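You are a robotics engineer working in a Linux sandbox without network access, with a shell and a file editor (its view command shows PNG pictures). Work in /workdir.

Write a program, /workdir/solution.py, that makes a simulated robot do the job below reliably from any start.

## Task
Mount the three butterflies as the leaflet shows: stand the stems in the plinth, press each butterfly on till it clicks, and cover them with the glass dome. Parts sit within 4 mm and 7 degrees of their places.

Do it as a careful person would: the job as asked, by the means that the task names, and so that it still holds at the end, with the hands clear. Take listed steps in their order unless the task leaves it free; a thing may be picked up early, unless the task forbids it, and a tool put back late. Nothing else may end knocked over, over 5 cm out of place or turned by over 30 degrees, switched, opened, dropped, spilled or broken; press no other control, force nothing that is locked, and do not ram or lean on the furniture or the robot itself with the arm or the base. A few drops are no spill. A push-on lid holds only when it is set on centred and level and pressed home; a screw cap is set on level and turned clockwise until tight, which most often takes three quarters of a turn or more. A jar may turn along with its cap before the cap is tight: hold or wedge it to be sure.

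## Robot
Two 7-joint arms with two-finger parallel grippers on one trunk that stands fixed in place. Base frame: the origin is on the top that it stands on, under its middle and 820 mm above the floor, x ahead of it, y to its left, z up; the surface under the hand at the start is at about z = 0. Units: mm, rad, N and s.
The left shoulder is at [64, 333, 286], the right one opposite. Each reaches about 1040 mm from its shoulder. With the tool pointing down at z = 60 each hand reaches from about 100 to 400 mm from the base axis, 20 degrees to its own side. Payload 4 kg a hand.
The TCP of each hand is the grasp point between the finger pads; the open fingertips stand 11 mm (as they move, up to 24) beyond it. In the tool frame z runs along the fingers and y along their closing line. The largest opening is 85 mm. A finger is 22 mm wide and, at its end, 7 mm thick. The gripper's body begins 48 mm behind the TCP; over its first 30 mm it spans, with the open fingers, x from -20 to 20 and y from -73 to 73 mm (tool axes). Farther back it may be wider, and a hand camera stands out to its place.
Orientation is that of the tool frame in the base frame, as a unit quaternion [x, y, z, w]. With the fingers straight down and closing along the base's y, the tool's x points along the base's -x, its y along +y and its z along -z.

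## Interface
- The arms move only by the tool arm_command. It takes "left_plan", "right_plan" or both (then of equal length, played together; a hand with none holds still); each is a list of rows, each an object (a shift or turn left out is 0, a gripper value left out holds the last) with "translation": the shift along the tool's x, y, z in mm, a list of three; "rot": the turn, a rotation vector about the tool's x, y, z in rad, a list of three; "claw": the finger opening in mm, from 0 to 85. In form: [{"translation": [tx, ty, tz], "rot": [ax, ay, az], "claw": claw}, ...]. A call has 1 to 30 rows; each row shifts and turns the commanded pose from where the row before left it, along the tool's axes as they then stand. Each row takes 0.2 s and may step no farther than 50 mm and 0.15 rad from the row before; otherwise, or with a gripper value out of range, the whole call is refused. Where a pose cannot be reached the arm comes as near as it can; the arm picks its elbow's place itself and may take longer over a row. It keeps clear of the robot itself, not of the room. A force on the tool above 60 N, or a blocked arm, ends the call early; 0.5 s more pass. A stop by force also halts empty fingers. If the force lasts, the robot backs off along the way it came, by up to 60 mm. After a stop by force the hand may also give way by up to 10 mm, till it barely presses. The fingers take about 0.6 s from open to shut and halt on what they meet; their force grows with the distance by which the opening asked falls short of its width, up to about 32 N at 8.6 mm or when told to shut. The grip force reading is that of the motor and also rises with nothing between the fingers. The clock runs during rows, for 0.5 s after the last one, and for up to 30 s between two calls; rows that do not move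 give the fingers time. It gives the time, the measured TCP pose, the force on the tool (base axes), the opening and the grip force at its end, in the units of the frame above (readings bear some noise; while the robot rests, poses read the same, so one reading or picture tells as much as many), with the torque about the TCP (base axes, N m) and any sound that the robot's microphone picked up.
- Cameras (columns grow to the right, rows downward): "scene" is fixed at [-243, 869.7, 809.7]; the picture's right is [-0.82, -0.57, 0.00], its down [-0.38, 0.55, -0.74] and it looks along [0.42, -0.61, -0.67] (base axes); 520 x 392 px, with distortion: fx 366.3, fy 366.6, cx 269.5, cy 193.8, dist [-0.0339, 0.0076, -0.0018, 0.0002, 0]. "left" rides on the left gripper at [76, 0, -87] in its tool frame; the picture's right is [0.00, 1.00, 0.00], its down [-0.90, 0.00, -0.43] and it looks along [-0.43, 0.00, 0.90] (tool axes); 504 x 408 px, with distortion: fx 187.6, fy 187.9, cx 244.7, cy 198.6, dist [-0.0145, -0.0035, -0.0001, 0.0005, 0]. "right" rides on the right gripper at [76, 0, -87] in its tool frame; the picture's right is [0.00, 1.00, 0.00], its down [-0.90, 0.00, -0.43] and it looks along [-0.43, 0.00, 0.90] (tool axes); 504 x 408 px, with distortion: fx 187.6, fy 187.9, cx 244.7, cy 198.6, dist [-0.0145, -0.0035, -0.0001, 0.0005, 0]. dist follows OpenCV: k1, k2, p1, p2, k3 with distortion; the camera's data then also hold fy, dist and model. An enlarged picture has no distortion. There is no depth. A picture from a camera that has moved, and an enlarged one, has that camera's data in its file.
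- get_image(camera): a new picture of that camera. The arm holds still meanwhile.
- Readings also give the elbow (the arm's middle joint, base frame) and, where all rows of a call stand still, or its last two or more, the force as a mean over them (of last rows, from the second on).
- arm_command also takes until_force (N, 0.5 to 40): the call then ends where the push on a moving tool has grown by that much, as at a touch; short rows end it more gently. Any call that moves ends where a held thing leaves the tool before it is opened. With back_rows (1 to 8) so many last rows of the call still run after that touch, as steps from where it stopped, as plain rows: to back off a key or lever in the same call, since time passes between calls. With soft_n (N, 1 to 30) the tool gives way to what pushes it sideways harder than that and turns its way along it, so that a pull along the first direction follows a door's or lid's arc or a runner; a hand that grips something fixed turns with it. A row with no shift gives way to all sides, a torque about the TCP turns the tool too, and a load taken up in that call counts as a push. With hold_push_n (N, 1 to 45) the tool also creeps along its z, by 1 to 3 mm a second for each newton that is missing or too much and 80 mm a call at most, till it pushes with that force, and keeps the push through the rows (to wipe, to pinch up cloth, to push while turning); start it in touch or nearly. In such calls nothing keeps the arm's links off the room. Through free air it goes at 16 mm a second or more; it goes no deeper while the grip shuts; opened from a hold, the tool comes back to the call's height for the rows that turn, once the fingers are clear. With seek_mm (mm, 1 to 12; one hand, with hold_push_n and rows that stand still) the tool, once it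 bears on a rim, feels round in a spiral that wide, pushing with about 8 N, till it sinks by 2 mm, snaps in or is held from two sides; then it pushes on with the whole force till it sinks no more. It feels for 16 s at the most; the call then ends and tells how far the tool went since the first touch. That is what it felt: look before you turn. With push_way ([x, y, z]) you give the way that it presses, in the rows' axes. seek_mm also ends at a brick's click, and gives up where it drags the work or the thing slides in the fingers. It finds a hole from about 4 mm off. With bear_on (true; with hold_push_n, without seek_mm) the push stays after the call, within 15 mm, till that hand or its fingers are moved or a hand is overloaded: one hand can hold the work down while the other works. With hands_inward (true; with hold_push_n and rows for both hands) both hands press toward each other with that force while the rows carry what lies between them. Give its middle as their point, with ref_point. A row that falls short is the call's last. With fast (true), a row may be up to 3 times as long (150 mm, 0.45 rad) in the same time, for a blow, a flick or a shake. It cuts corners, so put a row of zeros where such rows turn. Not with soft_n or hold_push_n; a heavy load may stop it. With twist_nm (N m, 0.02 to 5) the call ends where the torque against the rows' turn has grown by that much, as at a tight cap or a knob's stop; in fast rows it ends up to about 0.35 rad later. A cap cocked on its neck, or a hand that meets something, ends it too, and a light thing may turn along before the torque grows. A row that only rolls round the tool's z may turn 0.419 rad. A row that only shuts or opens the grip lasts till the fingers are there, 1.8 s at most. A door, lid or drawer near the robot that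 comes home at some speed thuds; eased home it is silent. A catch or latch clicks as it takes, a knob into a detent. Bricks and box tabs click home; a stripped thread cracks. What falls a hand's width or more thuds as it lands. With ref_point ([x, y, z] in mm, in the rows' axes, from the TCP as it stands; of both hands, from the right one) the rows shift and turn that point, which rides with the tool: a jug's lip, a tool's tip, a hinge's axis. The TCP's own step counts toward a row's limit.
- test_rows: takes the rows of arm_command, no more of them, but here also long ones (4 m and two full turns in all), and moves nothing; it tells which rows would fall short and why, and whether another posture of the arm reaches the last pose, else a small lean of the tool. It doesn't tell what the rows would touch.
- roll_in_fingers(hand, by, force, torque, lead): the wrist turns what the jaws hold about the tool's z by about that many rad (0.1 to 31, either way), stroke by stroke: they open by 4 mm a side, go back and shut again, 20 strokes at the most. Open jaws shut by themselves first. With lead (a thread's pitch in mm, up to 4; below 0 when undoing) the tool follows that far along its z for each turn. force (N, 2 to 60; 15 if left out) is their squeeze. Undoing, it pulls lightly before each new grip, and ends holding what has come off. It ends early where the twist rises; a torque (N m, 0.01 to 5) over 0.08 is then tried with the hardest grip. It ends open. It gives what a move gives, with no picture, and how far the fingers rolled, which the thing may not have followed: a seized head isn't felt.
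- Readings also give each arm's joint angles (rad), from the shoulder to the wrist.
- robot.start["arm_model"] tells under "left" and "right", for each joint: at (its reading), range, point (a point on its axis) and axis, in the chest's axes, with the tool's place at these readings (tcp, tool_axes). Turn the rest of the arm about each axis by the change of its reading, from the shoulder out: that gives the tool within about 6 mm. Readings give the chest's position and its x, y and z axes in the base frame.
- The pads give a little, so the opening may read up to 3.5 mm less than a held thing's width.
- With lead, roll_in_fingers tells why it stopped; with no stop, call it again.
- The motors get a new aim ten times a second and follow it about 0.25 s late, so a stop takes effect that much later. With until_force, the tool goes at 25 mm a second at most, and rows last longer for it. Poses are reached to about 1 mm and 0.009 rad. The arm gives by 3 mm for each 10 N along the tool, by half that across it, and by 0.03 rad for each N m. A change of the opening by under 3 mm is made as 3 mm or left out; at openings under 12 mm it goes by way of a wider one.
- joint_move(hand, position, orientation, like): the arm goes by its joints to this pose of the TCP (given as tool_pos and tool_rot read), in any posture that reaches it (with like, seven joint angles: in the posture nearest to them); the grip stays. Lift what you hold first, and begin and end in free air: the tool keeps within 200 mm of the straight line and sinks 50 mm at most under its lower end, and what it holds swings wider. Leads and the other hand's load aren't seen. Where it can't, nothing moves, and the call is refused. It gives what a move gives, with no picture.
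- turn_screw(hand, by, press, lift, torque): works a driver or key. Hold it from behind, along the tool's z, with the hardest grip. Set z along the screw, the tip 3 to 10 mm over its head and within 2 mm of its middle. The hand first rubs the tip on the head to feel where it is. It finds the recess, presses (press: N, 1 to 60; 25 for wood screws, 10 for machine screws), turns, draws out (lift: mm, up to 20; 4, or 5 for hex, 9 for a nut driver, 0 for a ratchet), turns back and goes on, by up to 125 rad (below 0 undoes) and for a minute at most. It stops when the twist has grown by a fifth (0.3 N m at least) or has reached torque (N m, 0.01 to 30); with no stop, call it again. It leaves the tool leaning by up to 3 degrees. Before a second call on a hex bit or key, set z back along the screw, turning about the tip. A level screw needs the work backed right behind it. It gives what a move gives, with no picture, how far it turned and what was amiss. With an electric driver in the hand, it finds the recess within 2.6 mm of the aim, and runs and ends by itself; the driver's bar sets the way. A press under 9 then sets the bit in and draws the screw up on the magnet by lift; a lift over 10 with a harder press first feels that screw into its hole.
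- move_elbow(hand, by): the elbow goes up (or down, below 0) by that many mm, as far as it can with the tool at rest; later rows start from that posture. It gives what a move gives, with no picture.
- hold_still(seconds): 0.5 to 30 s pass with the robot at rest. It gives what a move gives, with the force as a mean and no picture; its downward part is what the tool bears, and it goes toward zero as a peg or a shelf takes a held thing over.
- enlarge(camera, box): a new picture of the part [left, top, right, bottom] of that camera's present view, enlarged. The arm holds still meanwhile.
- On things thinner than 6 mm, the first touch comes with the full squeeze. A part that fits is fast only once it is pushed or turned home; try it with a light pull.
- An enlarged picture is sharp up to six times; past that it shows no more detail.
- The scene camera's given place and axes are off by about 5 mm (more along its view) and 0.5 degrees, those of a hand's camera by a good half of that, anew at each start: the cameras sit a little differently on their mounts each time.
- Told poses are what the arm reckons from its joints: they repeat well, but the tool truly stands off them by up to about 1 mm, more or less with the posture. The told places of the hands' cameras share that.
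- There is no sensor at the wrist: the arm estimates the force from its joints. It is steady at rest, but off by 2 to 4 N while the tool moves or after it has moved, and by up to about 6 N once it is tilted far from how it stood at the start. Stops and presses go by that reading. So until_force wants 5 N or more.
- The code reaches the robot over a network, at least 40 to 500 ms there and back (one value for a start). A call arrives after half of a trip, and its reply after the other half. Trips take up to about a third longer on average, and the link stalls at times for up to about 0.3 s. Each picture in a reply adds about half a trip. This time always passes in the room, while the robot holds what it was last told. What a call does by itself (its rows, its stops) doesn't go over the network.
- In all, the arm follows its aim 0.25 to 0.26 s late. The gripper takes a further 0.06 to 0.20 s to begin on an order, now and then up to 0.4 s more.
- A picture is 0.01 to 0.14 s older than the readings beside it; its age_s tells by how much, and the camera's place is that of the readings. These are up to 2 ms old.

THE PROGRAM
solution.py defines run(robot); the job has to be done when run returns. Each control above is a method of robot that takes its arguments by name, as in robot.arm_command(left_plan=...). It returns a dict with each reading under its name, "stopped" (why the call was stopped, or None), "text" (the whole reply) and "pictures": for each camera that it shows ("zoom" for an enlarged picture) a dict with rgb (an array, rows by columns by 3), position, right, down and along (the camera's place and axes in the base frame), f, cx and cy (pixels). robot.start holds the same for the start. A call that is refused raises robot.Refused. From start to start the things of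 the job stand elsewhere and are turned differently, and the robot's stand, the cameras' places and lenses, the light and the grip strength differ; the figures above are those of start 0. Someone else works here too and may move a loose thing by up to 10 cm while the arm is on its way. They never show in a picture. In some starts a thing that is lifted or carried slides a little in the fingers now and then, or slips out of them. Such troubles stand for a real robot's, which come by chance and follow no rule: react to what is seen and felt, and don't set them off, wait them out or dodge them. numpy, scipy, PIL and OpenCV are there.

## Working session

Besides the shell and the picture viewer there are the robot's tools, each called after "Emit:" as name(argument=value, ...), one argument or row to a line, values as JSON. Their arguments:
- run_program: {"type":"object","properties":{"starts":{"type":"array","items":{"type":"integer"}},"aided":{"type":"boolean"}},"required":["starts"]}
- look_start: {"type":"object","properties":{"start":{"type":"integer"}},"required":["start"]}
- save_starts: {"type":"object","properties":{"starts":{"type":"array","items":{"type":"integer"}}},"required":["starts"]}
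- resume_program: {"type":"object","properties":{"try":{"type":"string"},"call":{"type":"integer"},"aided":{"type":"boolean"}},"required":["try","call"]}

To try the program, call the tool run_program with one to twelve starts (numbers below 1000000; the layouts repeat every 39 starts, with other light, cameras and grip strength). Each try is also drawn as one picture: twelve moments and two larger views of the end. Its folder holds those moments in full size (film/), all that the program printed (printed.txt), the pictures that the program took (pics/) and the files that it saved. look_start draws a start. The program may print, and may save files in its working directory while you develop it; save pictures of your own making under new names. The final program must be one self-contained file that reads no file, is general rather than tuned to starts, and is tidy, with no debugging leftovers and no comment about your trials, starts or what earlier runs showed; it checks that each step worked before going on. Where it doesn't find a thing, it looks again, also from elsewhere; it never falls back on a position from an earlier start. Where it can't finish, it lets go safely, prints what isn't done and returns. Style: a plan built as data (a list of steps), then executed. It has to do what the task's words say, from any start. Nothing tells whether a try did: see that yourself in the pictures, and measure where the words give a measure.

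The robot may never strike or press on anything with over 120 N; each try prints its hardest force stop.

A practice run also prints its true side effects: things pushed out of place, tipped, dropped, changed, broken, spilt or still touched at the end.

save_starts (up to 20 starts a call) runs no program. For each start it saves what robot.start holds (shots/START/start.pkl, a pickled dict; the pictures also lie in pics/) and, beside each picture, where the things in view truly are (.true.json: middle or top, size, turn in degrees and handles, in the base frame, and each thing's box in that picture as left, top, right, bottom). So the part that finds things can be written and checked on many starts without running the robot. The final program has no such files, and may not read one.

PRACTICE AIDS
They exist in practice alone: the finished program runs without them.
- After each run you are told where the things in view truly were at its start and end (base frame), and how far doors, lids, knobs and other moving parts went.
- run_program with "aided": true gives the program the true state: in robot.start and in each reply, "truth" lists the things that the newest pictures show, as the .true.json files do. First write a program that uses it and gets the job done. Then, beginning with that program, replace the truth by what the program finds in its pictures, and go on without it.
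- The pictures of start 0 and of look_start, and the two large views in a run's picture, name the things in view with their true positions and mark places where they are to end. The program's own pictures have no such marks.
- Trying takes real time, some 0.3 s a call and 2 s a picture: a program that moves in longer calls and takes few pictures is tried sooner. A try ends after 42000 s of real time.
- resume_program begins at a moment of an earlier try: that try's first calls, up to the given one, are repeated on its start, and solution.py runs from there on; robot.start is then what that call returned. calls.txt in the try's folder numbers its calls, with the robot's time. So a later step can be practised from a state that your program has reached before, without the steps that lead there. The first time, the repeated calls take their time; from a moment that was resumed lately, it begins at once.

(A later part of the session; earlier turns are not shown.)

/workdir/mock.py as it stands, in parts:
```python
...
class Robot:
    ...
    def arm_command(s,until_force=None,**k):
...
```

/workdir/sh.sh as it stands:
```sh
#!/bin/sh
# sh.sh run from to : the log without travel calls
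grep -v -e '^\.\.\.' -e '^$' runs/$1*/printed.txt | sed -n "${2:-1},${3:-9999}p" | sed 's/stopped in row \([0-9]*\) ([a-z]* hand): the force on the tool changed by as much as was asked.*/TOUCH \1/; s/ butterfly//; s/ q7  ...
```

```bash
cd /workdir && ./sh.sh 022_start79 60 215
```

```text
F77 find long stem [ 316.5 -203. 11.6] tilt 0.1 yaw -0.1 q 0.83 sh [0.81 0.85] seen [0.92 0.9 ] pics [30, 31] moved 0.7 err [ 1.5 -0.1 -0.9] tilt 0
F78 find medium stem [ 316.6 -203.4 12.3] tilt 0.5 yaw -0.1 q 0.71 sh [0.67 0.75] seen [0.9 0.87] pics [30, 31] moved 0.1 err [77.5 -0.1 -0.2] tilt 0
F79 find short stem [ 316.6 -203.3 12.3] tilt 0.3 yaw -0.1 q 0.63 sh [0.59 0.68] seen [0.87 0.83] pics [30, 31] moved 0.1 err [-30.5 3.8 3.8] tilt 0
F80 find medium stem [ 240.4 -202.9 11.9] tilt 0.1 yaw -0.1 q 0.82 sh [0.81 0.83] seen [0.91 0.87] pics [32, 33] moved 0.8 err [ 1.4 -0. -0.6] tilt 0
F81 find short stem [ 240.6 -203.1 12.7] tilt 0.3 yaw -0.1 q 0.65 sh [0.62 0.68] seen [0.88 0.82] pics [32, 33] moved 0.0 err [-106.5 4. 4.2] tilt 0
F82 find short stem [ 348.4 -207.2 7.7] tilt 0.5 yaw -0.0 q 0.60 sh [0.5 0.5 0.71 0.7 ] seen [0.95 0.95 0.94 0.94] pics [20, 21, 22, 23] moved 1.5 err [ 1.5 -0.4 -0.8] tilt 0
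F83 find short stem [ 212.5 -402.3 5.8] tilt 5.5 yaw 0.0 q 0.31 sh [0.47 0. 0.16 0. ] seen [0.85 0. 0.9 0. ] pics [20, 21, 22, 23] moved 3.2 err [-132.4 -194.9 -2.8] tilt 0
F84 find short stem [ 213.1 -392. 16.2] tilt 4.2 yaw 0.0 q 0.32 sh [0.42 0. 0.21 0. ] seen [1. 0. 1. 0.] pics [20, 21, 22, 23] moved 1.5 err [-132.3 -184.7 7.7] tilt 0
F87 find short stem [ 327.1 -279.4 17. ] tilt 6.8 yaw -0.2 q 0.34 sh [0.33 0.33 0.34 0.35] seen [0.88 0.88 0.88 0.88] pics [20, 21, 22, 23] moved 3.8 err [-22.3 -71.2 8.4] tilt 0
F88 find short stem [ 254.9 -401.6 7.6] tilt 2.6 yaw -0.0 q 0.32 sh [0.48 0. 0.07 0. ] seen [0.96 0. 0.6 0. ] pics [20, 21, 22, 23] moved 0.8 err [ -92.2 -193.6 -0.9] tilt 0
F92 find short stem [ 348.4 -207.2 7.7] tilt 0.5 yaw -0.0 q 0.60 sh [0.5 0.5 0.71 0.71] seen [0.95 0.95 0.94 0.94] pics [20, 21, 22, 23] moved 1.0 err [ 1.5 -0.4 -0.8] tilt 0
F96 find short stem [ 348.5 -207.2 7.7] tilt 0.5 yaw -0.0 q 0.61 sh [0.51 0.5 0.71 0.71] seen [0.95 0.95 0.94 0.94] pics [20, 21, 22, 23] moved 1.6 err [ 1.6 -0.4 -0.8] tilt 0
F97 find short stem [ 223. -422.1 9.9] tilt 7.9 yaw -0.0 q 0.43 sh [0.09 0. 0.76 0. ] seen [0.98 0. 1. 0. ] pics [20, 21, 22, 23] moved 2.4 err [-120.9 -215.2 1.2] tilt 0
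F100 find short stem [ 264. -421.8 5.2] tilt 2.2 yaw -0.0 q 0.38 sh [0.15 0. 0.54 0. ] seen [0.65 0. 0.94 0. ] pics [20, 21, 22, 23] moved 3.1 err [ -83.8 -214.8 -3.3] tilt 0
F101 find short stem [ 265.9 -422.6 13.8] tilt 0.5 yaw 0.0 q 0.42 sh [0.31 0. 0.52 0. ] seen [1. 0. 1. 0.] pics [20, 21, 22, 23] moved 3.6 err [ -81. -215.4 5.3] tilt 0
F102 find short stem [ 301.4 -422.4 4.4] tilt 3.7 yaw 0.0 q 0.46 sh [0.18 0. 0.61 0. ] seen [0.47 0. 0.85 0. ] pics [20, 21, 22, 23] moved 4.6 err [ -44.2 -215.1 -4.2] tilt 0
F103 find short stem [ 306.3 -421.8 16.8] tilt 2.9 yaw -0.0 q 0.35 sh [0.18 0. 0.47 0. ] seen [0.72 0. 1. 0. ] pics [20, 21, 22, 23] moved 1.2 err [ -40.2 -215.8 8.3] tilt 0
F104 find short stem [ 348.5 -207.2 7.7] tilt 0.5 yaw -0.0 q 0.60 sh [0.5 0.5 0.72 0.7 ] seen [0.95 0.95 0.94 0.94] pics [20, 21, 22, 23] moved 0.5 err [ 1.6 -0.3 -0.8] tilt 0
F108 find short stem [ 348.8 -206.9 7.6] tilt 0.6 yaw -0.0 q 0.72 sh [0.66 0.79] seen [0.95 0.94] pics [34, 35] moved 0.3 err [ 1.6 -0.1 -0.9] tilt 0
 #58 l rows 14 [303.1, 70.0, 317.6] F[-0.2, -0.9, 2.0] gap 85.1 
 #59 l rows 14 [296.3, 180.1, 320.2] F[-0.3, -0.7, 1.5] gap 85.1 
 #60 r rows 1 [322.1, -451.5, 312.7] F[-1.2, -1.4, -0.7] gap 16.3 
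F109 glance plinth [ 276.4 -305.6 7.6] tilt 0.1 yaw -0.4 q 0.94 sh [0.94] seen [0.92] pics [36] moved 0.4
F110 glance dome [290.9 -66.9 8.7] tilt 0.2 yaw 0.3 q 0.84 sh [0.84] seen [1.] pics [37] moved 0.7 err [1.1 0.3 0.2] tilt 0
 #63 r rows 9 [328.9, -199.9, 170.3] F[-0.3, 0.0, 0.0] gap 16.3 
F111 take long stem [ 315.5 -203.3 11.9] tilt 0.1 yaw -0.1 q 0.84 sh [0.84 0.83] seen [0.89 0.93] pics [38, 39] moved 1.0 err [ 0.6 -0.3 -0.6] tilt 0
 #66 r rows 2 [325.8, -201.2, 154.5] F[-0.6, 2.2, 1.1] gap 16.3 
 #67 r rows 9 uf10 [319.6, -202.1, 119.4] F[0.4, -0.2, 0.9] gap 16.3 
 #68 r rows 1 [319.6, -201.1, 119.4] F[0.8, -0.8, 2.2] gap 5.5 
 #69 r rows 6 [319.1, -200.7, 152.2] F[0.1, -0.5, -0.9] gap 0.0 stopped in row 6 (right hand): the held thing left the tool; the commanded pose is now the measured one 
Setback: stopped in row 6 (right hand): the held thing left the tool; the commanded pose is now the measured one
 #70 l rows 1 [296.5, 179.7, 320.1] F[-0.3, -0.7, 1.4] gap 85.1 
 #71 r rows 6 [327.4, -199.0, 201.6] F[0.0, -1.3, -2.5] gap 0.0 
 #72 r rows 4 [327.2, -199.1, 240.6] F[-0.2, 0.3, -1.6] gap 0.0 
 #73 r rows 13 [276.4, -610.2, 330.9] F[-0.3, 2.4, -1.1] gap 0.0 
 #74 r rows 1 [276.5, -609.9, 330.9] F[-0.3, 2.3, -1.1] gap 85.1 
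 #75 l rows 14 [303.7, 70.0, 317.2] F[0.6, -0.3, 1.4] gap 85.1 
 #76 l rows 14 [312.1, -40.3, 313.2] F[0.6, -0.4, 1.7] gap 85.1 
 #77 r rows 5 [325.2, -449.0, 312.9] F[-1.1, -1.1, 0.0] gap 85.1 
F112 check_on board [ 276.4 -250. 0.3] tilt 0.0 yaw -0.1 q 0.86 sh [0.86 0.87] seen [0.95 0.93] pics [42, 43] moved 0.2
F113 find_plinth plinth [ 276.2 -306.1 7.9] tilt 0.0 yaw -0.2 q 0.94 sh [0.94 0.94] seen [0.91 0.92] pics [44, 45] moved 0.3
F120 find_plinth plinth [ 276.2 -306.1 7.9] tilt 0.0 yaw -0.2 q 0.94 sh [0.94 0.94] seen [0.91 0.92] pics [44, 45] moved 0.0
F121 find_plinth plinth [ 276.2 -306.1 7.9] tilt 0.0 yaw -0.2 q 0.94 sh [0.94 0.94] seen [0.91 0.92] pics [44, 45] moved 0.0
F122 find_plinth plinth [ 276.2 -306.1 7.9] tilt 0.0 yaw -0.2 q 0.94 sh [0.94 0.94] seen [0.91 0.92] pics [44, 45] moved 0.0
F129 check_on dome [291.7 -67.2 8.6] tilt 0.1 yaw 0.0 q 0.84 sh [0.81 0.89] seen [1. 0.63] pics [46, 47] moved 0.3 err [ 1.8 -0.1 0.1] tilt 0
F130 check_on blue [ 188.5 -376.4 14. ] tilt 87.0 yaw -51.9 q 0.79 sh [0.82 0.76] seen [0.99 1. ] pics [52, 53] moved 0.1 err [0.4 0.5 0.2] tilt 87
F131 check_on orange [ 298.2 -421.1 16.4] tilt 0.2 yaw -0.5 q 0.66 sh [0.67 0.65] seen [1. 1.] pics [54, 55] moved 0.6 err [ 1.1 -0.2 0.4] tilt 0
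F132 check_on yellow [ 256.3 -421.1 16.5] tilt 0.6 yaw -0.1 q 0.71 sh [0.71 0.72] seen [1. 1.] pics [56, 57] moved 0.3 err [1.2 0.1 0.5] tilt 0
F133 check_on long stem [ 316.9 -202.8 11.7] tilt 3.5 yaw -0.1 q 0.84 sh [0.84 0.85] seen [0.9 0.89] pics [58, 59] moved 1.2 err [ 1.3 -0.1 -0.9] tilt 4
F134 check_on medium stem [ 240.4 -202.7 11.5] tilt 0.2 yaw -0.1 q 0.81 sh [0.77 0.86] seen [0.91 0.86] pics [60, 61] moved 0.4 err [ 1.4 0.1 -1. ] tilt 0
F135 check_on short stem [ 348.9 -206.9 7.5] tilt 0.7 yaw 0.0 q 0.74 sh [0.68 0.8 ] seen [0.95 0.94] pics [62, 63] moved 0.1 err [ 1.7 -0.1 -1. ] tilt 0
 #102 r rows 5 [274.9, -611.0, 329.4] F[-1.0, 0.0, -0.7] gap 85.1 
 #103 l rows 1 [312.1, -40.5, 313.2] F[0.4, -0.1, 1.8] gap 16.0 
F136 glance plinth [ 275.8 -306.9 7.6] tilt 0.2 yaw 0.1 q 0.95 sh [0.95] seen [0.91] pics [64] moved 0.8
F137 glance dome [290. -67.2 8.5] tilt 0.1 yaw -0.8 q 0.80 sh [0.8] seen [1.] pics [65] moved 1.7 err [ 0.2 -0.1 -0. ] tilt 0
 #106 l rows 15 [319.4, -212.5, 169.6] F[-0.4, -0.3, 1.7] gap 16.0 
F138 take long stem [ 315.9 -202.8 11.9] tilt 3.5 yaw -0.1 q 0.86 sh [0.84 0.89] seen [1. 0.86] pics [66, 67] moved 1.0 err [ 0.3 0. -0.7] tilt 4
 #109 l rows 2 [316.5, -210.6, 154.7] F[0.4, 0.3, 1.8] gap 16.0 
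 #110 l rows 9 uf10 [317.7, -209.4, 119.1] F[-0.8, 0.3, 1.8] gap 16.0 
 #111 l rows 1 [317.5, -209.4, 118.9] F[-1.3, 0.4, 2.1] gap 6.1 
 #112 l rows 6 [317.5, -209.7, 151.5] F[1.6, 0.2, 1.8] gap 6.1 
F139 glance plinth [ 277.4 -305.8 7.1] tilt 0.2 yaw -0.4 q 0.94 sh [0.94] seen [0.91] pics [68] moved 1.4 err [ 2.4 0.2 -0.9] tilt 0
 #114 l rows 8 [296.9, -305.6, 154.3] F[0.0, -0.1, 1.5] gap 6.1 
F140 glance plinth [ 277.4 -305.8 7.1] tilt 0.2 yaw -0.3 q 0.94 sh [0.94] seen [0.9] pics [69] moved 1.4 err [ 2.4 0.2 -0.9] tilt 0
 #116 r rows 14 [307.6, -497.3, 203.6] F[-1.7, -2.6, 0.5] gap 85.1 
 #117 r rows 14 [339.0, -382.9, 77.3] F[0.3, -3.0, 0.0] gap 85.1 
F141 glance plinth [ 275.8 -307.4 7.5] tilt 0.4 yaw -0.3 q 0.85 sh [0.85] seen [0.87] pics [71] moved 1.2 err [ 0.8 -1.3 -0.5] tilt 0
 #120 r rows 11 [319.7, -401.7, 120.4] F[1.0, -0.8, -3.0] gap 85.1 
 #121 r rows 11 [299.9, -418.1, 164.3] F[0.8, -0.2, -0.9] gap 85.1 
F142 register plinth [ 275.6 -306.4 7.7] tilt 0.0 yaw -0.1 q 0.89 sh [0.81 0.91 0.94] seen [0.87 0.9 0.94] pics [70, 72, 73] moved 0.7 err [ 0.6 -0.4 -0.3] tilt 0
F143 gauge long stem [ 297.4 -306.3 47.5] tilt 0.2 yaw -30.2 q 0.78 sh [0.8 0.79 0.74] seen [0.8 0.75 0.86] pics [70, 72, 73] moved 0.9 err [ 0.4 -0.2 0. ] tilt 0
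 #124 l rows 2 [296.2, -306.6, 143.6] F[0.0, -0.1, 0.8] gap 6.1 
 #125 l rows 1 [296.4, -306.6, 143.4] F[-0.4, -0.2, 0.7] gap 6.1 
 #126 l rows 1 [296.2, -305.7, 143.2] F[-0.1, 0.4, 0.1] gap 6.1 
 #127 l rows 14 uf7 [296.5, -306.2, 120.8] F[-0.2, 0.8, 7.5] gap 6.1 
 #128 l rows 1 [296.4, -306.0, 120.6] F[0.1, -0.1, 2.2] gap 16.7 
 #129 l rows 6 [296.1, -305.9, 167.1] F[-0.3, -0.9, 0.6] gap 16.7 
F144 register plinth [ 275.7 -306.2 7.7] tilt 0.0 yaw -0.0 q 0.90 sh [0.92 0.87] seen [0.79 0.77] pics [74, 75] moved 0.2 err [ 0.7 -0.2 -0.3] tilt 0
F145 review long stem [ 296.8 -306.3 14.2] tilt 0.3 yaw -0.0 q 0.84 sh [0.81 0.87] seen [0.99 0.85] pics [74, 75] moved 0.5 err [ 0.9 -0.5 -0.3] tilt 0
 #132 r rows 9 [274.7, -610.0, 331.5] F[-0.4, 1.3, -2.0] gap 85.1 
 #133 l rows 1 [296.1, -305.9, 166.8] F[-0.3, -0.8, 1.0] gap 16.7 
F146 glance plinth [ 277. -305.9 6.9] tilt 0.3 yaw -0.4 q 0.92 sh [0.92] seen [0.82] pics [76] moved 1.5 err [ 2. 0.1 -1.1] tilt 0
F147 glance dome [289.6 -68.1 8.4] tilt 0.3 yaw -0.1 q 0.47 sh [0.52] seen [0.23] pics [77] moved 2.2 err [ 0. -1.3 -0.1] tilt 0
 #136 l rows 4 [240.4, -203.2, 139.4] F[-0.3, -1.3, 1.2] gap 16.7 
F148 take medium stem [ 239.6 -202.6 11.6] tilt 0.1 yaw -0.1 q 0.83 sh [0.84 0.82] seen [0.94 0.85] pics [78, 79] moved 0.9 err [ 0.5 0.4 -0.9] tilt 0
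 #139 l rows 2 [239.5, -202.0, 123.2] F[-0.2, 0.2, 1.8] gap 16.7 
 #140 l rows 9 uf10 [239.1, -203.4, 89.7] F[0.6, -0.1, 0.7] gap 16.7 
 #141 l rows 1 [239.8, -202.4, 89.7] F[0.2, -0.4, 0.6] gap 16.7 
 #142 l rows 1 [239.8, -202.4, 89.6] F[0.2, -0.4, 0.6] gap 6.1 
 #143 l rows 6 [239.4, -202.6, 122.5] F[0.8, -0.5, 0.4] gap 6.1 
F149 glance plinth [ 277.1 -305.9 6.9] tilt 0.3 yaw -0.3 q 0.92 sh [0.92] seen [0.82] pics [80] moved 1.5 err [ 2. 0.1 -1.1] tilt 0
F150 glance dome [290.3 -67.6 8.3] tilt 0.3 yaw -0.0 q 0.12 sh [0.74] seen [0.04] pics [81] moved 1.3 err [ 0.8 -0.4 -0.2] tilt 0
 #146 l rows 16 [264.7, -288.5, 123.8] F[0.8, -0.5, 1.7] gap 6.1 
F151 glance plinth [ 277.1 -305.9 6.9] tilt 0.3 yaw -0.4 q 0.91 sh [0.91] seen [0.81] pics [82] moved 1.5 err [ 2. 0.1 -1.1] tilt 0
 #148 r rows 8 [282.2, -470.5, 113.3] F[-1.2, -1.8, 1.0] gap 85.1 
F152 glance plinth [ 276.2 -306.2 7.4] tilt 0.3 yaw -0.6 q 0.90 sh [0.9] seen [0.82] pics [84] moved 0.6 err [ 1.2 -0.3 -0.6] tilt 0
 #151 r rows 20 [264.9, -472.3, 113.5] F[-0.6, 0.1, -0.2] gap 85.1 
 #152 r rows 20 [247.4, -471.5, 113.2] F[0.0, -2.0, -2.0] gap 85.1 
F153 register plinth [ 276. -306.7 7.7] tilt 0.0 yaw -0.1 q 0.91 sh [0.91 0.92 0.9 ] seen [0.8 0.8 0.84] pics [83, 85, 86] moved 0.5 err [ 1. -0.7 -0.3] tilt 0
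F154 gauge medium stem [ 266.5 -289.6 46.2] tilt 0.4 yaw 74.5 q 0.81 sh [0.82 0.83 0.8 ] seen [0.74 0.68 0.66] pics [83, 85, 86] moved 2.1 err [ 1.3 -0.6 -0.3] tilt 0
 #155 l rows 1 [264.0, -287.6, 114.5] F[0.2, 0.0, 2.0] gap 6.1 
 #156 l rows 14 uf7 [264.1, -287.8, 91.3] F[-0.7, 0.4, 7.5] gap 6.1 
 #157 l rows 1 [264.0, -287.6, 91.1] F[-0.5, -0.4, 2.4] gap 16.7 
 #158 l rows 5 [264.7, -286.9, 137.9] F[0.7, 0.2, 1.3] gap 16.7 
F155 register plinth [ 275.7 -307. 7.7] tilt 0.0 yaw 0.3 q 0.89 sh [0.91 0.88] seen [0.72 0.73] pics [87, 88] moved 0.4 err [ 0.7 -1. -0.3] tilt 0
F156 review medium stem [ 264.9 -288.9 14. ] tilt 0.1 yaw 0.3 q 0.86 sh [0.81 0.9 ] seen [0.93 0.81] pics [87, 88] moved 0.3 err [ 0.9 -1. -0.5] tilt 0
F157 review long stem [ 296.9 -307. 13.9] tilt 0.0 yaw 0.3 q 0.80 sh [0.76 0.85] seen [1. 0.86] pics [87, 88] moved 0.3 err [ 0.9 -1. -0.6] tilt 0
 #161 r rows 18 [261.7, -540.0, 221.5] F[0.6, -1.2, -2.0] gap 85.1 
 #162 r rows 18 [275.2, -610.1, 330.8] F[0.0, -1.1, -1.3] gap 85.1 
 #163 l rows 1 [264.5, -287.0, 137.7] F[0.7, 0.2, 1.2] gap 16.7 
F158 glance plinth [ 276.9 -306.2 7.2] tilt 0.2 yaw -0.4 q 0.88 sh [0.88] seen [0.72] pics [89] moved 1.5 err [ 1.9 -0.2 -0.8] tilt 0
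F159 glance dome [290.1 -67.4 8.5] tilt 0.2 yaw -0.0 q 0.87 sh [0.87] seen [0.48] pics [90] moved 1.7 err [-0.2 -0.2 -0. ] tilt 0
 #166 l rows 4 [347.5, -207.7, 115.5] F[0.1, -0.9, 1.8] gap 16.7 
F160 take short stem [ 347.5 -206.8 7.9] tilt 0.4 yaw -0.0 q 0.81 sh [0.81 0.8 ] seen [0.95 0.94] pics [91, 92] moved 1.3 err [ 0.5 0. -0.6] tilt 0
 #169 l rows 2 [348.0, -208.4, 101.4] F[-0.4, -0.6, 1.2] gap 16.7 
 #170 l rows 9 uf10 [346.9, -207.8, 65.9] F[1.0, 0.5, 2.1] gap 16.7 
 #171 l rows 1 [347.6, -207.0, 65.8] F[0.9, 0.6, 1.7] gap 6.1 
 #172 l rows 6 [347.5, -207.0, 98.9] F[0.0, -0.9, 1.7] gap 6.1 
F161 glance plinth [ 276.9 -305.7 6.9] tilt 0.2 yaw -0.4 q 0.88 sh [0.88] seen [0.72] pics [93] moved 1.8 err [ 1.9 0.2 -1.1] tilt 0
 #174 l rows 19 [265.3, -325.2, 206.9] F[0.4, 0.0, 1.0] gap 5.5 
 #175 l rows 5 [266.0, -325.3, 105.1] F[-0.1, -0.6, 2.2] gap 5.5 
F162 glance plinth [ 277. -306.4 7.4] tilt 0.2 yaw -0.3 q 0.87 sh [0.87] seen [0.63] pics [94] moved 1.4 err [ 2. -0.4 -0.6] tilt 0
 #177 r rows 8 [283.3, -507.3, 113.8] F[0.0, -0.3, -0.1] gap 85.1 
F163 glance plinth [ 276.2 -306.6 7.4] tilt 0.0 yaw -0.8 q 0.85 sh [0.85] seen [0.73] pics [96] moved 0.7 err [ 1.2 -0.6 -0.6] tilt 0
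 #180 r rows 20 [265.1, -509.2, 113.6] F[-0.3, -1.8, -0.9] gap 85.1 
 #181 r rows 20 [248.2, -509.0, 113.4] F[-0.1, -1.4, -1.7] gap 85.1 
F164 register plinth [ 275.9 -306.8 7.7] tilt 0.0 yaw 0.4 q 0.87 sh [0.87 0.87 0.85] seen [0.73 0.74 0.52] pics [95, 97, 98] moved 0.3 err [ 0.9 -0.8 -0.3] tilt 0
F165 gauge short stem [ 266.5 -325.9 47.5] tilt 0.4 yaw -89.8 q 0.80 sh [0.85 0.85 0.68] seen [0.55 0.58 0.43] pics [95, 97, 98] moved 1.4 err [ 0.6 -0.9 0. ] tilt 0
 #184 l rows 2 [264.4, -324.3, 93.2] F[0.6, -0.2, 1.7] gap 5.5 
 #185 l rows 1 [264.6, -324.1, 94.3] F[0.5, -0.4, 1.9] gap 5.5 
 #186 l rows 14 uf7 [264.7, -324.3, 71.7] F[-0.2, 1.5, 7.4] gap 5.5 
 #187 l rows 1 [264.5, -324.0, 71.5] F[-0.3, -0.1, 2.0] gap 16.0 
 #188 l rows 5 [264.4, -324.0, 101.1] F[0.2, 0.3, 1.9] gap 16.0 
Setback: the left arm has fallen short
 #190 l rows 5 [264.5, -324.2, 101.5] F[0.4, 0.2, 2.1] gap 16.0 
 #192 r rows 13 [247.8, -508.3, 242.1] F[1.3, -0.8, -1.3] gap 85.1 
 #193 r rows 18 [262.0, -558.5, 286.5] F[0.2, -0.7, 0.1] gap 85.1 
 #194 r rows 18 [275.0, -610.1, 329.5] F[-0.5, 0.6, -1.0] gap 85.1 
 #195 l rows 2 [264.2, -324.4, 141.8] F[0.1, -0.5, 1.1] gap 16.0 
 #196 l rows 10 [311.0, -39.8, 314.0] F[0.1, -1.1, 1.3] gap 16.0 
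 #197 l rows 1 [311.5, -39.6, 313.4] F[0.3, -1.2, 1.4] gap 85.1 
 #198 r rows 5 [325.0, -449.9, 312.9] F[0.2, -1.3, -1.3] gap 85.1 
F166 check_on board [ 276.3 -249.9 0.4] tilt 0.0 yaw -0.1 q 0.88 sh [0.88 0.89] seen [0.96 0.95] pics [101, 102] moved 0.2
F167 find_plinth plinth [ 276. -306.1 8. ] tilt 0.0 yaw 0.4 q 0.85 sh [0.87 0.83] seen [0.64 0.63] pics [103, 104] moved 0.6
F174 find_plinth plinth [ 276. -306.1 8. ] tilt 0.0 yaw 0.5 q 0.79 sh [0.81 0.77] seen [0.65 0.67] pics [103, 104] moved 0.0
F175 find_plinth plinth [ 276. -306.1 8. ] tilt 0.0 yaw 0.3 q 0.83 sh [0.86 0.81] seen [0.65 0.67] pics [103, 104] moved 0.0
F176 find_plinth plinth [ 276.1 -306.1 8. ] tilt 0.0 yaw 0.3 q 0.78 sh [0.81 0.75] seen [0.65 0.67] pics [103, 104] moved 0.0
F183 register plinth [ 276. -306.1 8. ] tilt 0.0 yaw 0.4 q 0.84 sh [0.86 0.83] seen [0.64 0.66] pics [105, 106] moved 0.0
F184 review short stem [ 265.5 -324. 14.2] tilt 0.3 yaw 0.4 q 0.79 sh [0.76 0.8 ] seen [0.57 0.87] pics [105, 106] moved 0.5 err [ 0.6 0.1 -0.3] tilt 0
F185 review medium stem [ 265.1 -287.9 14.1] tilt 0.2 yaw 0.4 q 0.82 sh [0.79 0.85] seen [0.86 0.88] pics [105, 106] moved 0.3 err [ 1.2 -0. -0.4] tilt 0
F186 review long stem [ 297.2 -306.2 13.9] tilt 0.1 yaw 0.4 q 0.84 sh [0.84 0.84] seen [0.88 0.92] pics [105, 106] moved 0.3 err [ 1.1 -0.2 -0.6] tilt 0
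F187 check_on dome [291.6 -67.3 8.6] tilt 0.1 yaw 0.0 q 0.85 sh [0.82 0.89] seen [1. 0.65] pics [107, 108] moved 0.2 err [ 1.7 -0.1 0.1] tilt 0
F188 check_on blue [ 188.4 -376.4 14. ] tilt 87.0 yaw -51.9 q 0.79 sh [0.83 0.76] seen [0.99 1. ] pics [113, 114] moved 0.2 err [1.2 0.5 0.2] tilt 87
F189 check_on orange [ 298.3 -421.3 16.6] tilt 0.8 yaw -0.4 q 0.67 sh [0.67 0.67] seen [1. 1.] pics [115, 116] moved 0.2 err [ 1. -0.1 0.6] tilt 0
F190 check_on yellow [ 256.4 -421.2 16.9] tilt 0.7 yaw -0.2 q 0.72 sh [0.7 0.74] seen [1. 1.] pics [117, 118] moved 0.4 err [1.2 0. 0.9] tilt 0
 #219 l rows 14 [304.8, 69.5, 316.2] F[-0.1, -1.1, 1.4] gap 85.1 
```

```bash
cd /workdir && ls runs/022_start79*; head -c 1500 runs/022_start79*/calls.txt; for s in 89 90 95 96 97; do echo == $s; grep -n -B4 -A2 "fallen short" runs/022_start$s*/printed.txt | cut -c1-220 | head -24; done
```

```text
calls.txt
film
film.png
log.pkl
mov.pkl
pics
printed.txt
solution.py
1 2.0 s arm_command
2 5.4 s arm_command
3 8.8 s arm_command
4 8.8 s enlarge
5 9.0 s enlarge
6 12.7 s enlarge
7 12.8 s enlarge
8 13.3 s enlarge
9 13.4 s enlarge
10 22.8 s enlarge
11 22.9 s enlarge
12 24.9 s arm_command
13 27.4 s arm_command
14 27.4 s enlarge
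15 30.5 s arm_command
16 33.4 s arm_command
17 33.5 s enlarge
18 34.7 s arm_command
19 34.8 s enlarge
20 38.2 s arm_command
21 41.5 s arm_command
22 41.5 s enlarge
23 45.9 s arm_command
24 48.6 s arm_command
25 52.5 s arm_command
26 52.5 s enlarge
27 55.8 s arm_command
28 58.9 s arm_command
29 59.0 s enlarge
30 60.4 s arm_command
31 60.4 s enlarge
32 63.7 s arm_command
33 66.6 s arm_command
34 66.7 s enlarge
35 71.0 s arm_command
36 74.3 s arm_command
37 77.7 s arm_command
38 77.8 s enlarge
39 77.8 s enlarge
40 78.2 s enlarge
41 78.3 s enlarge
42 78.6 s enlarge
43 78.7 s enlarge
44 78.8 s enlarge
45 78.8 s enlarge
46 79.5 s enlarge
47 79.6 s enlarge
48 79.8 s enlarge
49 79.9 s enlarge
50 103.0 s enlarge
51 103.0 s enlarge
52 104.0 s enlarge
53 104.1 s enlarge
54 104.5 s enlarge
55 104.6 s enlarge
56 109.6 s enlarge
57 109.7 s enlarge
58 114.0 s arm_command
59 117.3 s arm_command
60 118.7 s arm_command
61 118.8 s enlarge
62 119.1 s enlarge
63 122.3 s arm_command
64 122.3 s enlarge
65 122.4 s enlarge
66 123.6 s arm_command
67 125.9 s arm_command
68 127.6 s arm_command
69 129.6 s arm_command
70 130.4 s arm_command
71 132.1 s arm_command
72 133.5 s arm_command
73 136.8 s arm_command
74 138.2 s arm_command
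75 141.7 s arm_comman== 89
144-  #123 l rows 1  [259.4, -287.5, 114.9] F[0.1, -0.7, -1.3] gap 6.1 q7 1.588  
145-  #124 l rows 14 {'until_force': 7} [259.0, -287.1, 92.2] F[0.1, -0.4, 1.0] gap 6.1 q7 1.571 stopped in row 14 (left hand): the force on the tool changed by as much as was asked; the commanded pose now lies on the ro
146-  #125 l rows 1  [259.0, -287.1, 92.0] F[0.1, -0.4, 0.5] gap 16.6 q7 1.571  
147-  #126 l rows 6  [252.8, -286.3, 125.9] F[0.7, -1.5, -1.2] gap 16.6 q7 1.59  
148:Setback: the left arm has fallen short
149-  #128 l rows 5  [253.1, -285.7, 125.8] F[1.1, -1.4, -0.8] gap 16.6 q7 1.607  
150-  #130 r rows 9  [336.5, -226.7, 229.4] F[1.1, 0.2, -0.1] gap 84.8 q7 -0.113  
== 90
293-  #276 l rows 1  [347.2, -297.0, 149.6] F[0.2, -0.4, 6.5] gap 4.8 q7 0.429  
294-  #277 l rows 1  [346.8, -297.1, 149.6] F[0.4, -0.3, 6.8] gap 4.8 q7 0.428  
295-  #278 l rows 1  [346.7, -297.0, 149.5] F[-0.9, -0.1, 0.1] gap 16.0 q7 0.428  
296-  #279 l rows 6  [347.1, -278.9, 190.7] F[-0.7, 1.7, -0.5] gap 16.0 q7 0.436  
297:Setback: the left arm has fallen short
298-  #281 l rows 5  [347.8, -262.7, 237.7] F[-1.6, -0.5, 0.2] gap 16.0 q7 0.536  
299-  #282 l rows 1  [347.8, -262.7, 241.9] F[-0.8, 0.6, 0.0] gap 16.0 q7 0.534  
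== 95
163-  #152 l rows 1  [261.6, -326.3, 97.7] F[0.8, 0.6, -0.3] gap 5.6 q7 1.117  
164-  #153 l rows 14 {'until_force': 7} [261.0, -327.0, 75.7] F[0.2, 1.7, 0.3] gap 5.6 q7 1.093 stopped in row 14 (left hand): the force on the tool changed by as much as was asked; the commanded pose now lies on the row
165-  #154 l rows 1  [260.7, -327.0, 75.6] F[0.0, 1.6, 0.0] gap 15.8 q7 1.093  
166-  #155 l rows 5  [255.1, -329.9, 106.7] F[0.4, 1.0, 0.0] gap 15.8 q7 1.119  
167:Setback: the left arm has fallen short
168-  #157 l rows 5  [255.5, -329.6, 106.2] F[1.0, -0.1, -0.2] gap 15.8 q7 1.253  
169-  #159 r rows 12  [376.7, -363.6, 226.1] F[2.7, 0.7, -0.7] gap 85.1 q7 -0.424  
== 96
166-  #152 l rows 1  [261.8, -325.9, 96.2] F[-2.1, -2.1, 0.6] gap 6.0 q7 1.323  
167-  #153 l rows 14 {'until_force': 7} [262.3, -325.9, 72.9] F[-0.9, -1.0, 6.3] gap 6.0 q7 1.318  
168-  #154 l rows 1  [262.3, -325.8, 72.7] F[-0.2, -2.7, 1.0] gap 16.8 q7 1.319  
169-  #155 l rows 5  [257.7, -328.5, 99.9] F[0.8, -3.4, -0.9] gap 16.8 q7 1.314  
170:Setback: the left arm has fallen short
171-  #157 l rows 6  [258.0, -328.5, 100.7] F[-1.5, -2.3, -0.7] gap 16.8 q7 1.314  
172-  #159 r rows 18  [360.6, -422.9, 243.0] F[1.9, 0.5, 0.8] gap 85.2 q7 -2.37  
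== 97
283-  #267 l rows 2  [295.0, -298.9, 151.9] F[0.8, -0.1, 5.1] gap 4.8 q7 0.534  
284-  #268 l rows 1  [295.2, -298.4, 151.9] F[1.1, -0.3, 4.7] gap 4.8 q7 0.527  
285-  #269 l rows 1  [295.1, -298.4, 151.9] F[1.1, 0.1, -0.3] gap 16.0 q7 0.525  
286-  #270 l rows 6  [295.0, -280.2, 193.3] F[0.5, -0.7, -2.2] gap 16.0 q7 0.524  
287:Setback: the left arm has fallen short
288-  #272 l rows 6  [294.6, -263.9, 240.9] F[-0.5, -1.2, -3.4] gap 16.0 q7 0.517  
289-  #273 l rows 1  [294.6, -264.0, 241.4] F[-0.1, -1.3, -3.7] gap 16.0 q7 0.517  
```

```bash
cd /workdir && cat dev_x.py | head -40; cat build.sh; ./sh.sh 022_start95 225 300 | cut -c1-220
```

```text
def run(robot):
    np.set_printoptions(precision=2,suppress=True,linewidth=200)
    pics={s:robot.get_image(camera=s)['pictures'][s] for s in ('left','right')}
    link=Link(robot); link.readings['pictures']=pics
    h=Hand(link,'right')
    _c=link.call
    def call(c,**k):
        r=_c(c,**k); sp,e=h.posture(h.pose[None])
        print(c[:6],h.pose[:3,3].round(),'q',h.reading('joint angles'),'el',round(norm(h.reading('elbow')-sp[0,0])),'ease',e); return r
    link.call=call
    start=h.pose
    goal=shift(265,-281,150)@np.eye(4); goal[:3,:3]=(turn('z',180)@start)[:3,:3]
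    h.fly(goal,0)
    h.fly(shift(0,0,100)@goal,0)
    for g in (shift(275,-610,330)@hanging(0),shift(324,-450,313)@hanging(0),shift(324,-350,200)@hanging(0),shift(275,-610,330)@hanging(0),shift(254,-400,200)@hanging(270,20)):
        print('go'); k=next(k for k in (0,1,-1) if h.ease(line(h.pose,g,10,k)).min()>-.05); h.fly(g,k)
#!/bin/sh
# build.sh [dev]
cd /workdir
if [ "$1" = dev ]; then cat src/[1-8]*.py dev_log.py > solution.py; else cat src/[1-8]*.py > solution.py; fi
python3 -m py_compile solution.py && wc -l solution.py
F175 review long stem [ 296.7 -305.9 14.3] tilt 0.3 yaw -1.1 q 0.73 sh [0.71 0.77] seen [0.88 0.65] pics [101, 102] moved 0.5 err [ 0.6 0.3 -0.2] tilt 0
 #221 l rows 2 [314.5, -179.8, 151.7] F[-1.3, 1.1, 0.5] gap 84.8 
 #222 l rows 15 [305.8, 0.8, 236.0] F[-0.3, 1.8, 0.8] gap 84.8 
 #223 l rows 15 [294.6, 180.6, 321.1] F[0.8, 0.4, -0.7] gap 84.8 
 #224 r rows 19 [277.6, -609.1, 332.1] F[1.2, 0.9, -1.1] gap 15.8 
 #225 r rows 1 [277.7, -608.7, 331.8] F[1.6, 0.8, -0.8] gap 85.1 
 #226 l rows 1 [294.5, 180.1, 320.8] F[0.7, 0.5, -0.5] gap 50.8 
F176 glance plinth [ 274. -304.8 8. ] tilt 0.2 yaw 0.3 q 0.86 sh [0.86] seen [0.58] pics [103] moved 1.6
F177 glance dome [206.9 -93.8 7.9] tilt 0.1 yaw 0.3 q 0.79 sh [0.79] seen [1.] pics [104] moved 1.5 err [ 0.8 0.2 -0.6] tilt 0
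 #229 l rows 13 [367.0, -186.9, 80.4] F[-0.1, -0.3, -1.0] gap 50.8 
F178 take orange [ 345.4 -219.7 16.9] tilt 97.9 yaw 63.5 q 0.77 sh [0.7 0.84] seen [1. 1.] pics [105, 106] moved 0.9 err [ 0.2 -0.2 0.9] tilt 97
 #232 l rows 2 [367.9, -183.9, 64.6] F[0.0, -0.2, 0.6] gap 50.8 
 #233 l rows 9 uf10 [367.4, -180.3, 29.7] F[0.1, 2.1, 0.2] gap 50.8 
 #234 l rows 1 [366.7, -179.8, 30.5] F[0.4, 1.4, 0.6] gap 45.9 
 #235 l rows 4 [366.9, -181.3, 53.2] F[0.8, 0.9, -1.3] gap 45.9 
 #236 l rows 24 [382.7, -140.1, 156.1] F[-1.8, 1.4, 0.6] gap 45.9 
 #237 l rows 24 [396.8, -107.8, 234.9] F[-0.2, 1.7, -1.7] gap 45.9 stopped in row 21 (left hand): the arm was blocked; the commanded pose is now the measured one 
Setback: stopped in row 21 (left hand): the arm was blocked; the commanded pose is now the measured one
 #238 r rows 1 [277.5, -608.6, 332.1] F[1.5, 0.7, -0.8] gap 85.1 
 #239 l rows 2 [396.4, -107.9, 244.7] F[-0.1, 1.7, -1.7] gap 45.9 
 #241 l rows 18 [378.4, -81.7, 186.9] F[-1.0, 3.4, -0.9] gap 45.9 stopped in row 9 (left hand): the arm was blocked (upper arm on something outside); the commanded pose is now the measured one 
Setback: stopped in row 9 (left hand): the arm was blocked (upper arm on something outside); the commanded pose is now the measured one
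 #242 r rows 1 [277.3, -608.6, 332.0] F[0.3, 1.0, -0.7] gap 85.1 
 #243 l rows 7 [376.5, -82.4, 191.1] F[0.5, 2.1, -1.0] gap 45.9 stopped in row 3 (left hand): the arm was blocked (upper arm on something outside); the commanded pose is now the measured one 
 #244 l rows 15 [375.0, -80.5, 187.0] F[-0.9, 2.1, -1.4] gap 45.9 stopped in row 2 (left hand): the arm was blocked (upper arm on something outside); the commanded pose is now the measured one 
Setback: stopped in row 2 (left hand): the arm was blocked (upper arm on something outside); the commanded pose is now the measured one
 #245 r rows 1 [277.3, -608.7, 331.9] F[0.4, 1.0, -0.8] gap 85.1 
 #246 l rows 7 [372.5, -80.7, 193.9] F[0.8, 1.8, -1.2] gap 45.9 stopped in row 3 (left hand): the arm was blocked; the commanded pose is now the measured one 
 #247 l rows 16 [294.3, -105.9, 242.1] F[-0.4, 1.8, -0.5] gap 45.9 
 #248 l rows 16 [214.6, -128.7, 290.3] F[-0.7, 0.3, -1.1] gap 45.9 
 #249 r rows 11 [286.7, -526.5, 311.3] F[0.1, 0.6, 0.1] gap 85.1 
 #250 r rows 11 [296.3, -444.2, 290.3] F[0.7, 1.0, -0.6] gap 85.1 
F179 check_on board [ 274.5 -249.9 0.6] tilt 0.0 yaw 0.2 q 0.94 sh [0.94 0.95] seen [0.95 0.82] pics [109, 110] moved 1.0 err [ -0.5 0.1 -12.4] tilt 0
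F180 find_plinth plinth [ 275.3 -305.5 8. ] tilt 0.0 yaw -0.7 q 0.79 sh [0.77 0.81] seen [0.64 0.6 ] pics [111, 112] moved 0.2 err [ 0.3 0.5 -0. ] tilt 0
F187 find_plinth plinth [ 275.3 -305.5 8. ] tilt 0.0 yaw -0.7 q 0.73 sh [0.72 0.74] seen [0.64 0.63] pics [111, 112] moved 0.0 err [ 0.3 0.5 -0. ] tilt 0
F188 find_plinth plinth [ 275.3 -305.5 8. ] tilt 0.0 yaw -0.8 q 0.79 sh [0.77 0.81] seen [0.64 0.61] pics [111, 112] moved 0.0 err [ 0.3 0.5 -0. ] tilt 0
F189 find_plinth plinth [ 275.3 -305.5 8. ] tilt 0.0 yaw -0.7 q 0.74 sh [0.72 0.76] seen [0.68 0.61] pics [111, 112] moved 0.0 err [ 0.3 0.5 -0. ] tilt 0
F196 register plinth [ 275.2 -305.5 8. ] tilt 0.0 yaw -0.8 q 0.79 sh [0.78 0.81] seen [0.65 0.62] pics [113, 114] moved 0.1 err [ 0.2 0.5 -0. ] tilt 0
F197 review yellow [ 264.4 -323.1 49. ] tilt 0.3 yaw -1.1 q 0.71 sh [0.75 0.68] seen [1. 1.] pics [113, 114] moved 0.3 err [ 0.4 -0. -0. ] tilt 0
F198 review short stem [ 264.4 -323.4 14.2] tilt 0.6 yaw -0.8 q 0.66 sh [0.69 0.62] seen [0.52 0.5 ] pics [113, 114] moved 0.5 err [ 0.4 -0.1 -0.3] tilt 0
F199 review medium stem [ 265.1 -287.3 14.1] tilt 0.1 yaw -0.8 q 0.72 sh [0.68 0.78] seen [0.88 0.71] pics [113, 114] moved 0.4 err [ 0.2 0.6 -0.4] tilt 0
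F200 review long stem [ 296.4 -305.4 14.1] tilt 0.1 yaw -0.8 q 0.75 sh [0.7 0.8] seen [0.89 0.9 ] pics [113, 114] moved 0.4 err [ 0.5 0.5 -0.4] tilt 0
F201 check_on dome [205.2 -93.6 8.4] tilt 0.1 yaw -0.0 q 0.85 sh [0.84 0.85] seen [1. 0.82] pics [115, 116] moved 0.5 err [-0.6 0.4 -0.1] tilt 0
F202 check_on blue [ 213.4 -420.6 16.5] tilt 0.3 yaw 0.2 q 0.70 sh [0.67 0.74] seen [0.91 0.79] pics [125, 126] moved 0.8 err [0.3 0.5 0.5] tilt 0
 #271 r rows 11 [285.3, -527.1, 310.5] F[0.9, 0.4, -1.0] gap 85.1 
 #272 r rows 11 [276.0, -610.3, 330.1] F[1.9, 0.5, -0.4] gap 85.1 
 #273 l rows 16 [307.5, -114.8, 275.9] F[-1.8, 1.3, -1.9] gap 45.9 
 #274 l rows 16 [400.7, -100.3, 259.2] F[0.0, 2.3, -0.9] gap 45.9 
 #275 r rows 1 [276.0, -610.2, 330.0] F[1.8, 0.4, -0.5] gap 14.5 
 #276 r rows 14 [385.2, -145.7, 280.2] F[0.6, -0.2, -0.1] gap 14.5 
F203 take orange [386. -77.9 220.2] tilt 52.9 yaw -107.5 q 0.77 sh [0.77 0.78] seen [0.98 1. ] pics [127, 128] moved 2.2 err [-0. 0.6 0.5] tilt 53
 #279 r rows 2 [384.5, -134.5, 270.4] F[0.8, 0.9, 0.1] gap 14.5 
 #280 r rows 9 uf10 [386.6, -109.7, 247.7] F[-0.1, 0.2, 1.3] gap 14.5 
 #281 r rows 1 [386.7, -110.0, 247.7] F[0.0, -0.1, -0.2] gap 5.0 
 #282 l rows 1 [400.4, -100.5, 259.4] F[0.2, 2.0, -0.9] gap 56.4 
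 #283 l rows 6 [421.3, -62.7, 284.9] F[0.1, 2.2, -1.4] gap 56.4 
 #284 l rows 12 [357.9, 58.7, 302.6] F[-1.4, 3.0, -0.5] gap 56.4 
 #285 l rows 12 [294.1, 180.2, 320.6] F[-0.9, 1.1, 0.0] gap 56.4 
 #286 l rows 1 [294.1, 179.8, 320.6] F[-0.8, 1.0, -0.1] gap 85.1 
F204 glance plinth [ 276.1 -306.3 7.4] tilt 0.1 yaw 1.0 q 0.83 sh [0.83] seen [0.62] pics [129] moved 1.4
F205 glance dome [206.6 -94. 7.9] tilt 0.1 yaw 0.2 q 0.79 sh [0.79] seen [1.] pics [130] moved 1.5 err [ 0.5 0. -0.6] tilt 0
 #289 r rows 24 [265.5, -283.7, 142.4] F[1.3, 0.8, 0.0] gap 5.0 
F206 glance plinth [ 275. -305.5 8. ] tilt 0.1 yaw -0.6 q 0.88 sh [0.88] seen [0.53] pics [131] moved 0.2 err [-0. 0.5 -0. ] tilt 0
 #291 l rows 14 [389.3, -243.1, 136.3] F[0.3, 2.5, -0.9] gap 85.1 
F207 glance plinth [ 275.6 -306. 8.2] tilt 0.1 yaw 0.1 q 0.72 sh [0.72] seen [0.58] pics [133] moved 0.7 err [ 0.6 -0. 0.2] tilt 0
F208 glance dome [206.5 -93.9 8.2] tilt 1.2 yaw -0.2 q 0.71 sh [0.71] seen [0.59] pics [134] moved 1.7 err [ 2.3 -0.1 -0.3] tilt 0
 #295 l rows 14 [284.5, -172.1, 170.1] F[-1.3, 2.2, -0.4] gap 85.1 
F209 register plinth [ 275.4 -306. 7.9] tilt 0.0 yaw -0.6 q 0.72 sh [0.65 0.72 0.8 ] seen [0.63 0.62 0.59] pics [132, 135, 136] moved 0.6 err [ 0.4 0. -0.1] tilt 0
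F210 gauge medium stem [ 265.1 -287.9 14.3] tilt 0.5 yaw -0.6 q 0.66 sh [0.64 0.7 0.63] seen [0.8 0.8 0.75] pics [132, 135, 136] moved 0.4 err [ 0.4 0.1 -0.2] tilt 0
F211 gauge orange [ 266.1 -288.3 105.1] tilt 0.2 yaw 179.4 q 0.67 sh [0.81 0.66 0.54] seen [0.47 0.46 0.56] pics [132, 135, 136] moved 3.8 err [ 0. -0.3 0.1] tilt 0
 #298 r rows 2 [265.7, -282.8, 129.9] F[1.5, 0.3, -0.8] gap 5.0 
 #299 r rows 9 uf7 [265.9, -282.9, 117.5] F[2.0, 0.6, 1.3] gap 5.0 TOUCH 9
 #300 r rows 1 [264.3, -283.0, 117.7] F[1.0, -0.5, 1.2] gap 5.0 
 #301 r rows 1 [265.1, -282.7, 117.3] F[1.1, 0.0, 6.0] gap 5.0 
 #302 r rows 1 [265.1, -282.4, 117.0] F[0.9, -0.7, 11.9] gap 5.0 
 #303 r rows 1 [265.4, -282.5, 116.3] F[0.7, -0.7, 15.4] gap 5.0 snap
```

```bash
cd /workdir && cat > solution.py <<'EOF'
def run(robot):
    s=robot.start
    print({k:v for k,v in s.items() if 'left' in k})
    rows=[{"translation":[0,0,-10]}]*5
    print(robot.test_rows(left_plan=rows)['text'])
    r=robot.arm_command(left_plan=rows)
    print(r['text'])
    r=robot.hold_still(seconds=2)
    print(r['text'])
    r=robot.arm_command(left_plan=[{"translation":[0,0,-10]}]*2)
    print(r['text'])
    r=robot.arm_command(left_plan=[{"translation":[0,0,-10]}]*5)
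    print(r['text'])
    print('\n'*10)
EOF
ls runs | grep 022_
```

```text
022_start101
022_start79
022_start80
022_start85
022_start89
022_start90
022_start91
022_start95
022_start96
022_start97
022_start98
022_start99
```

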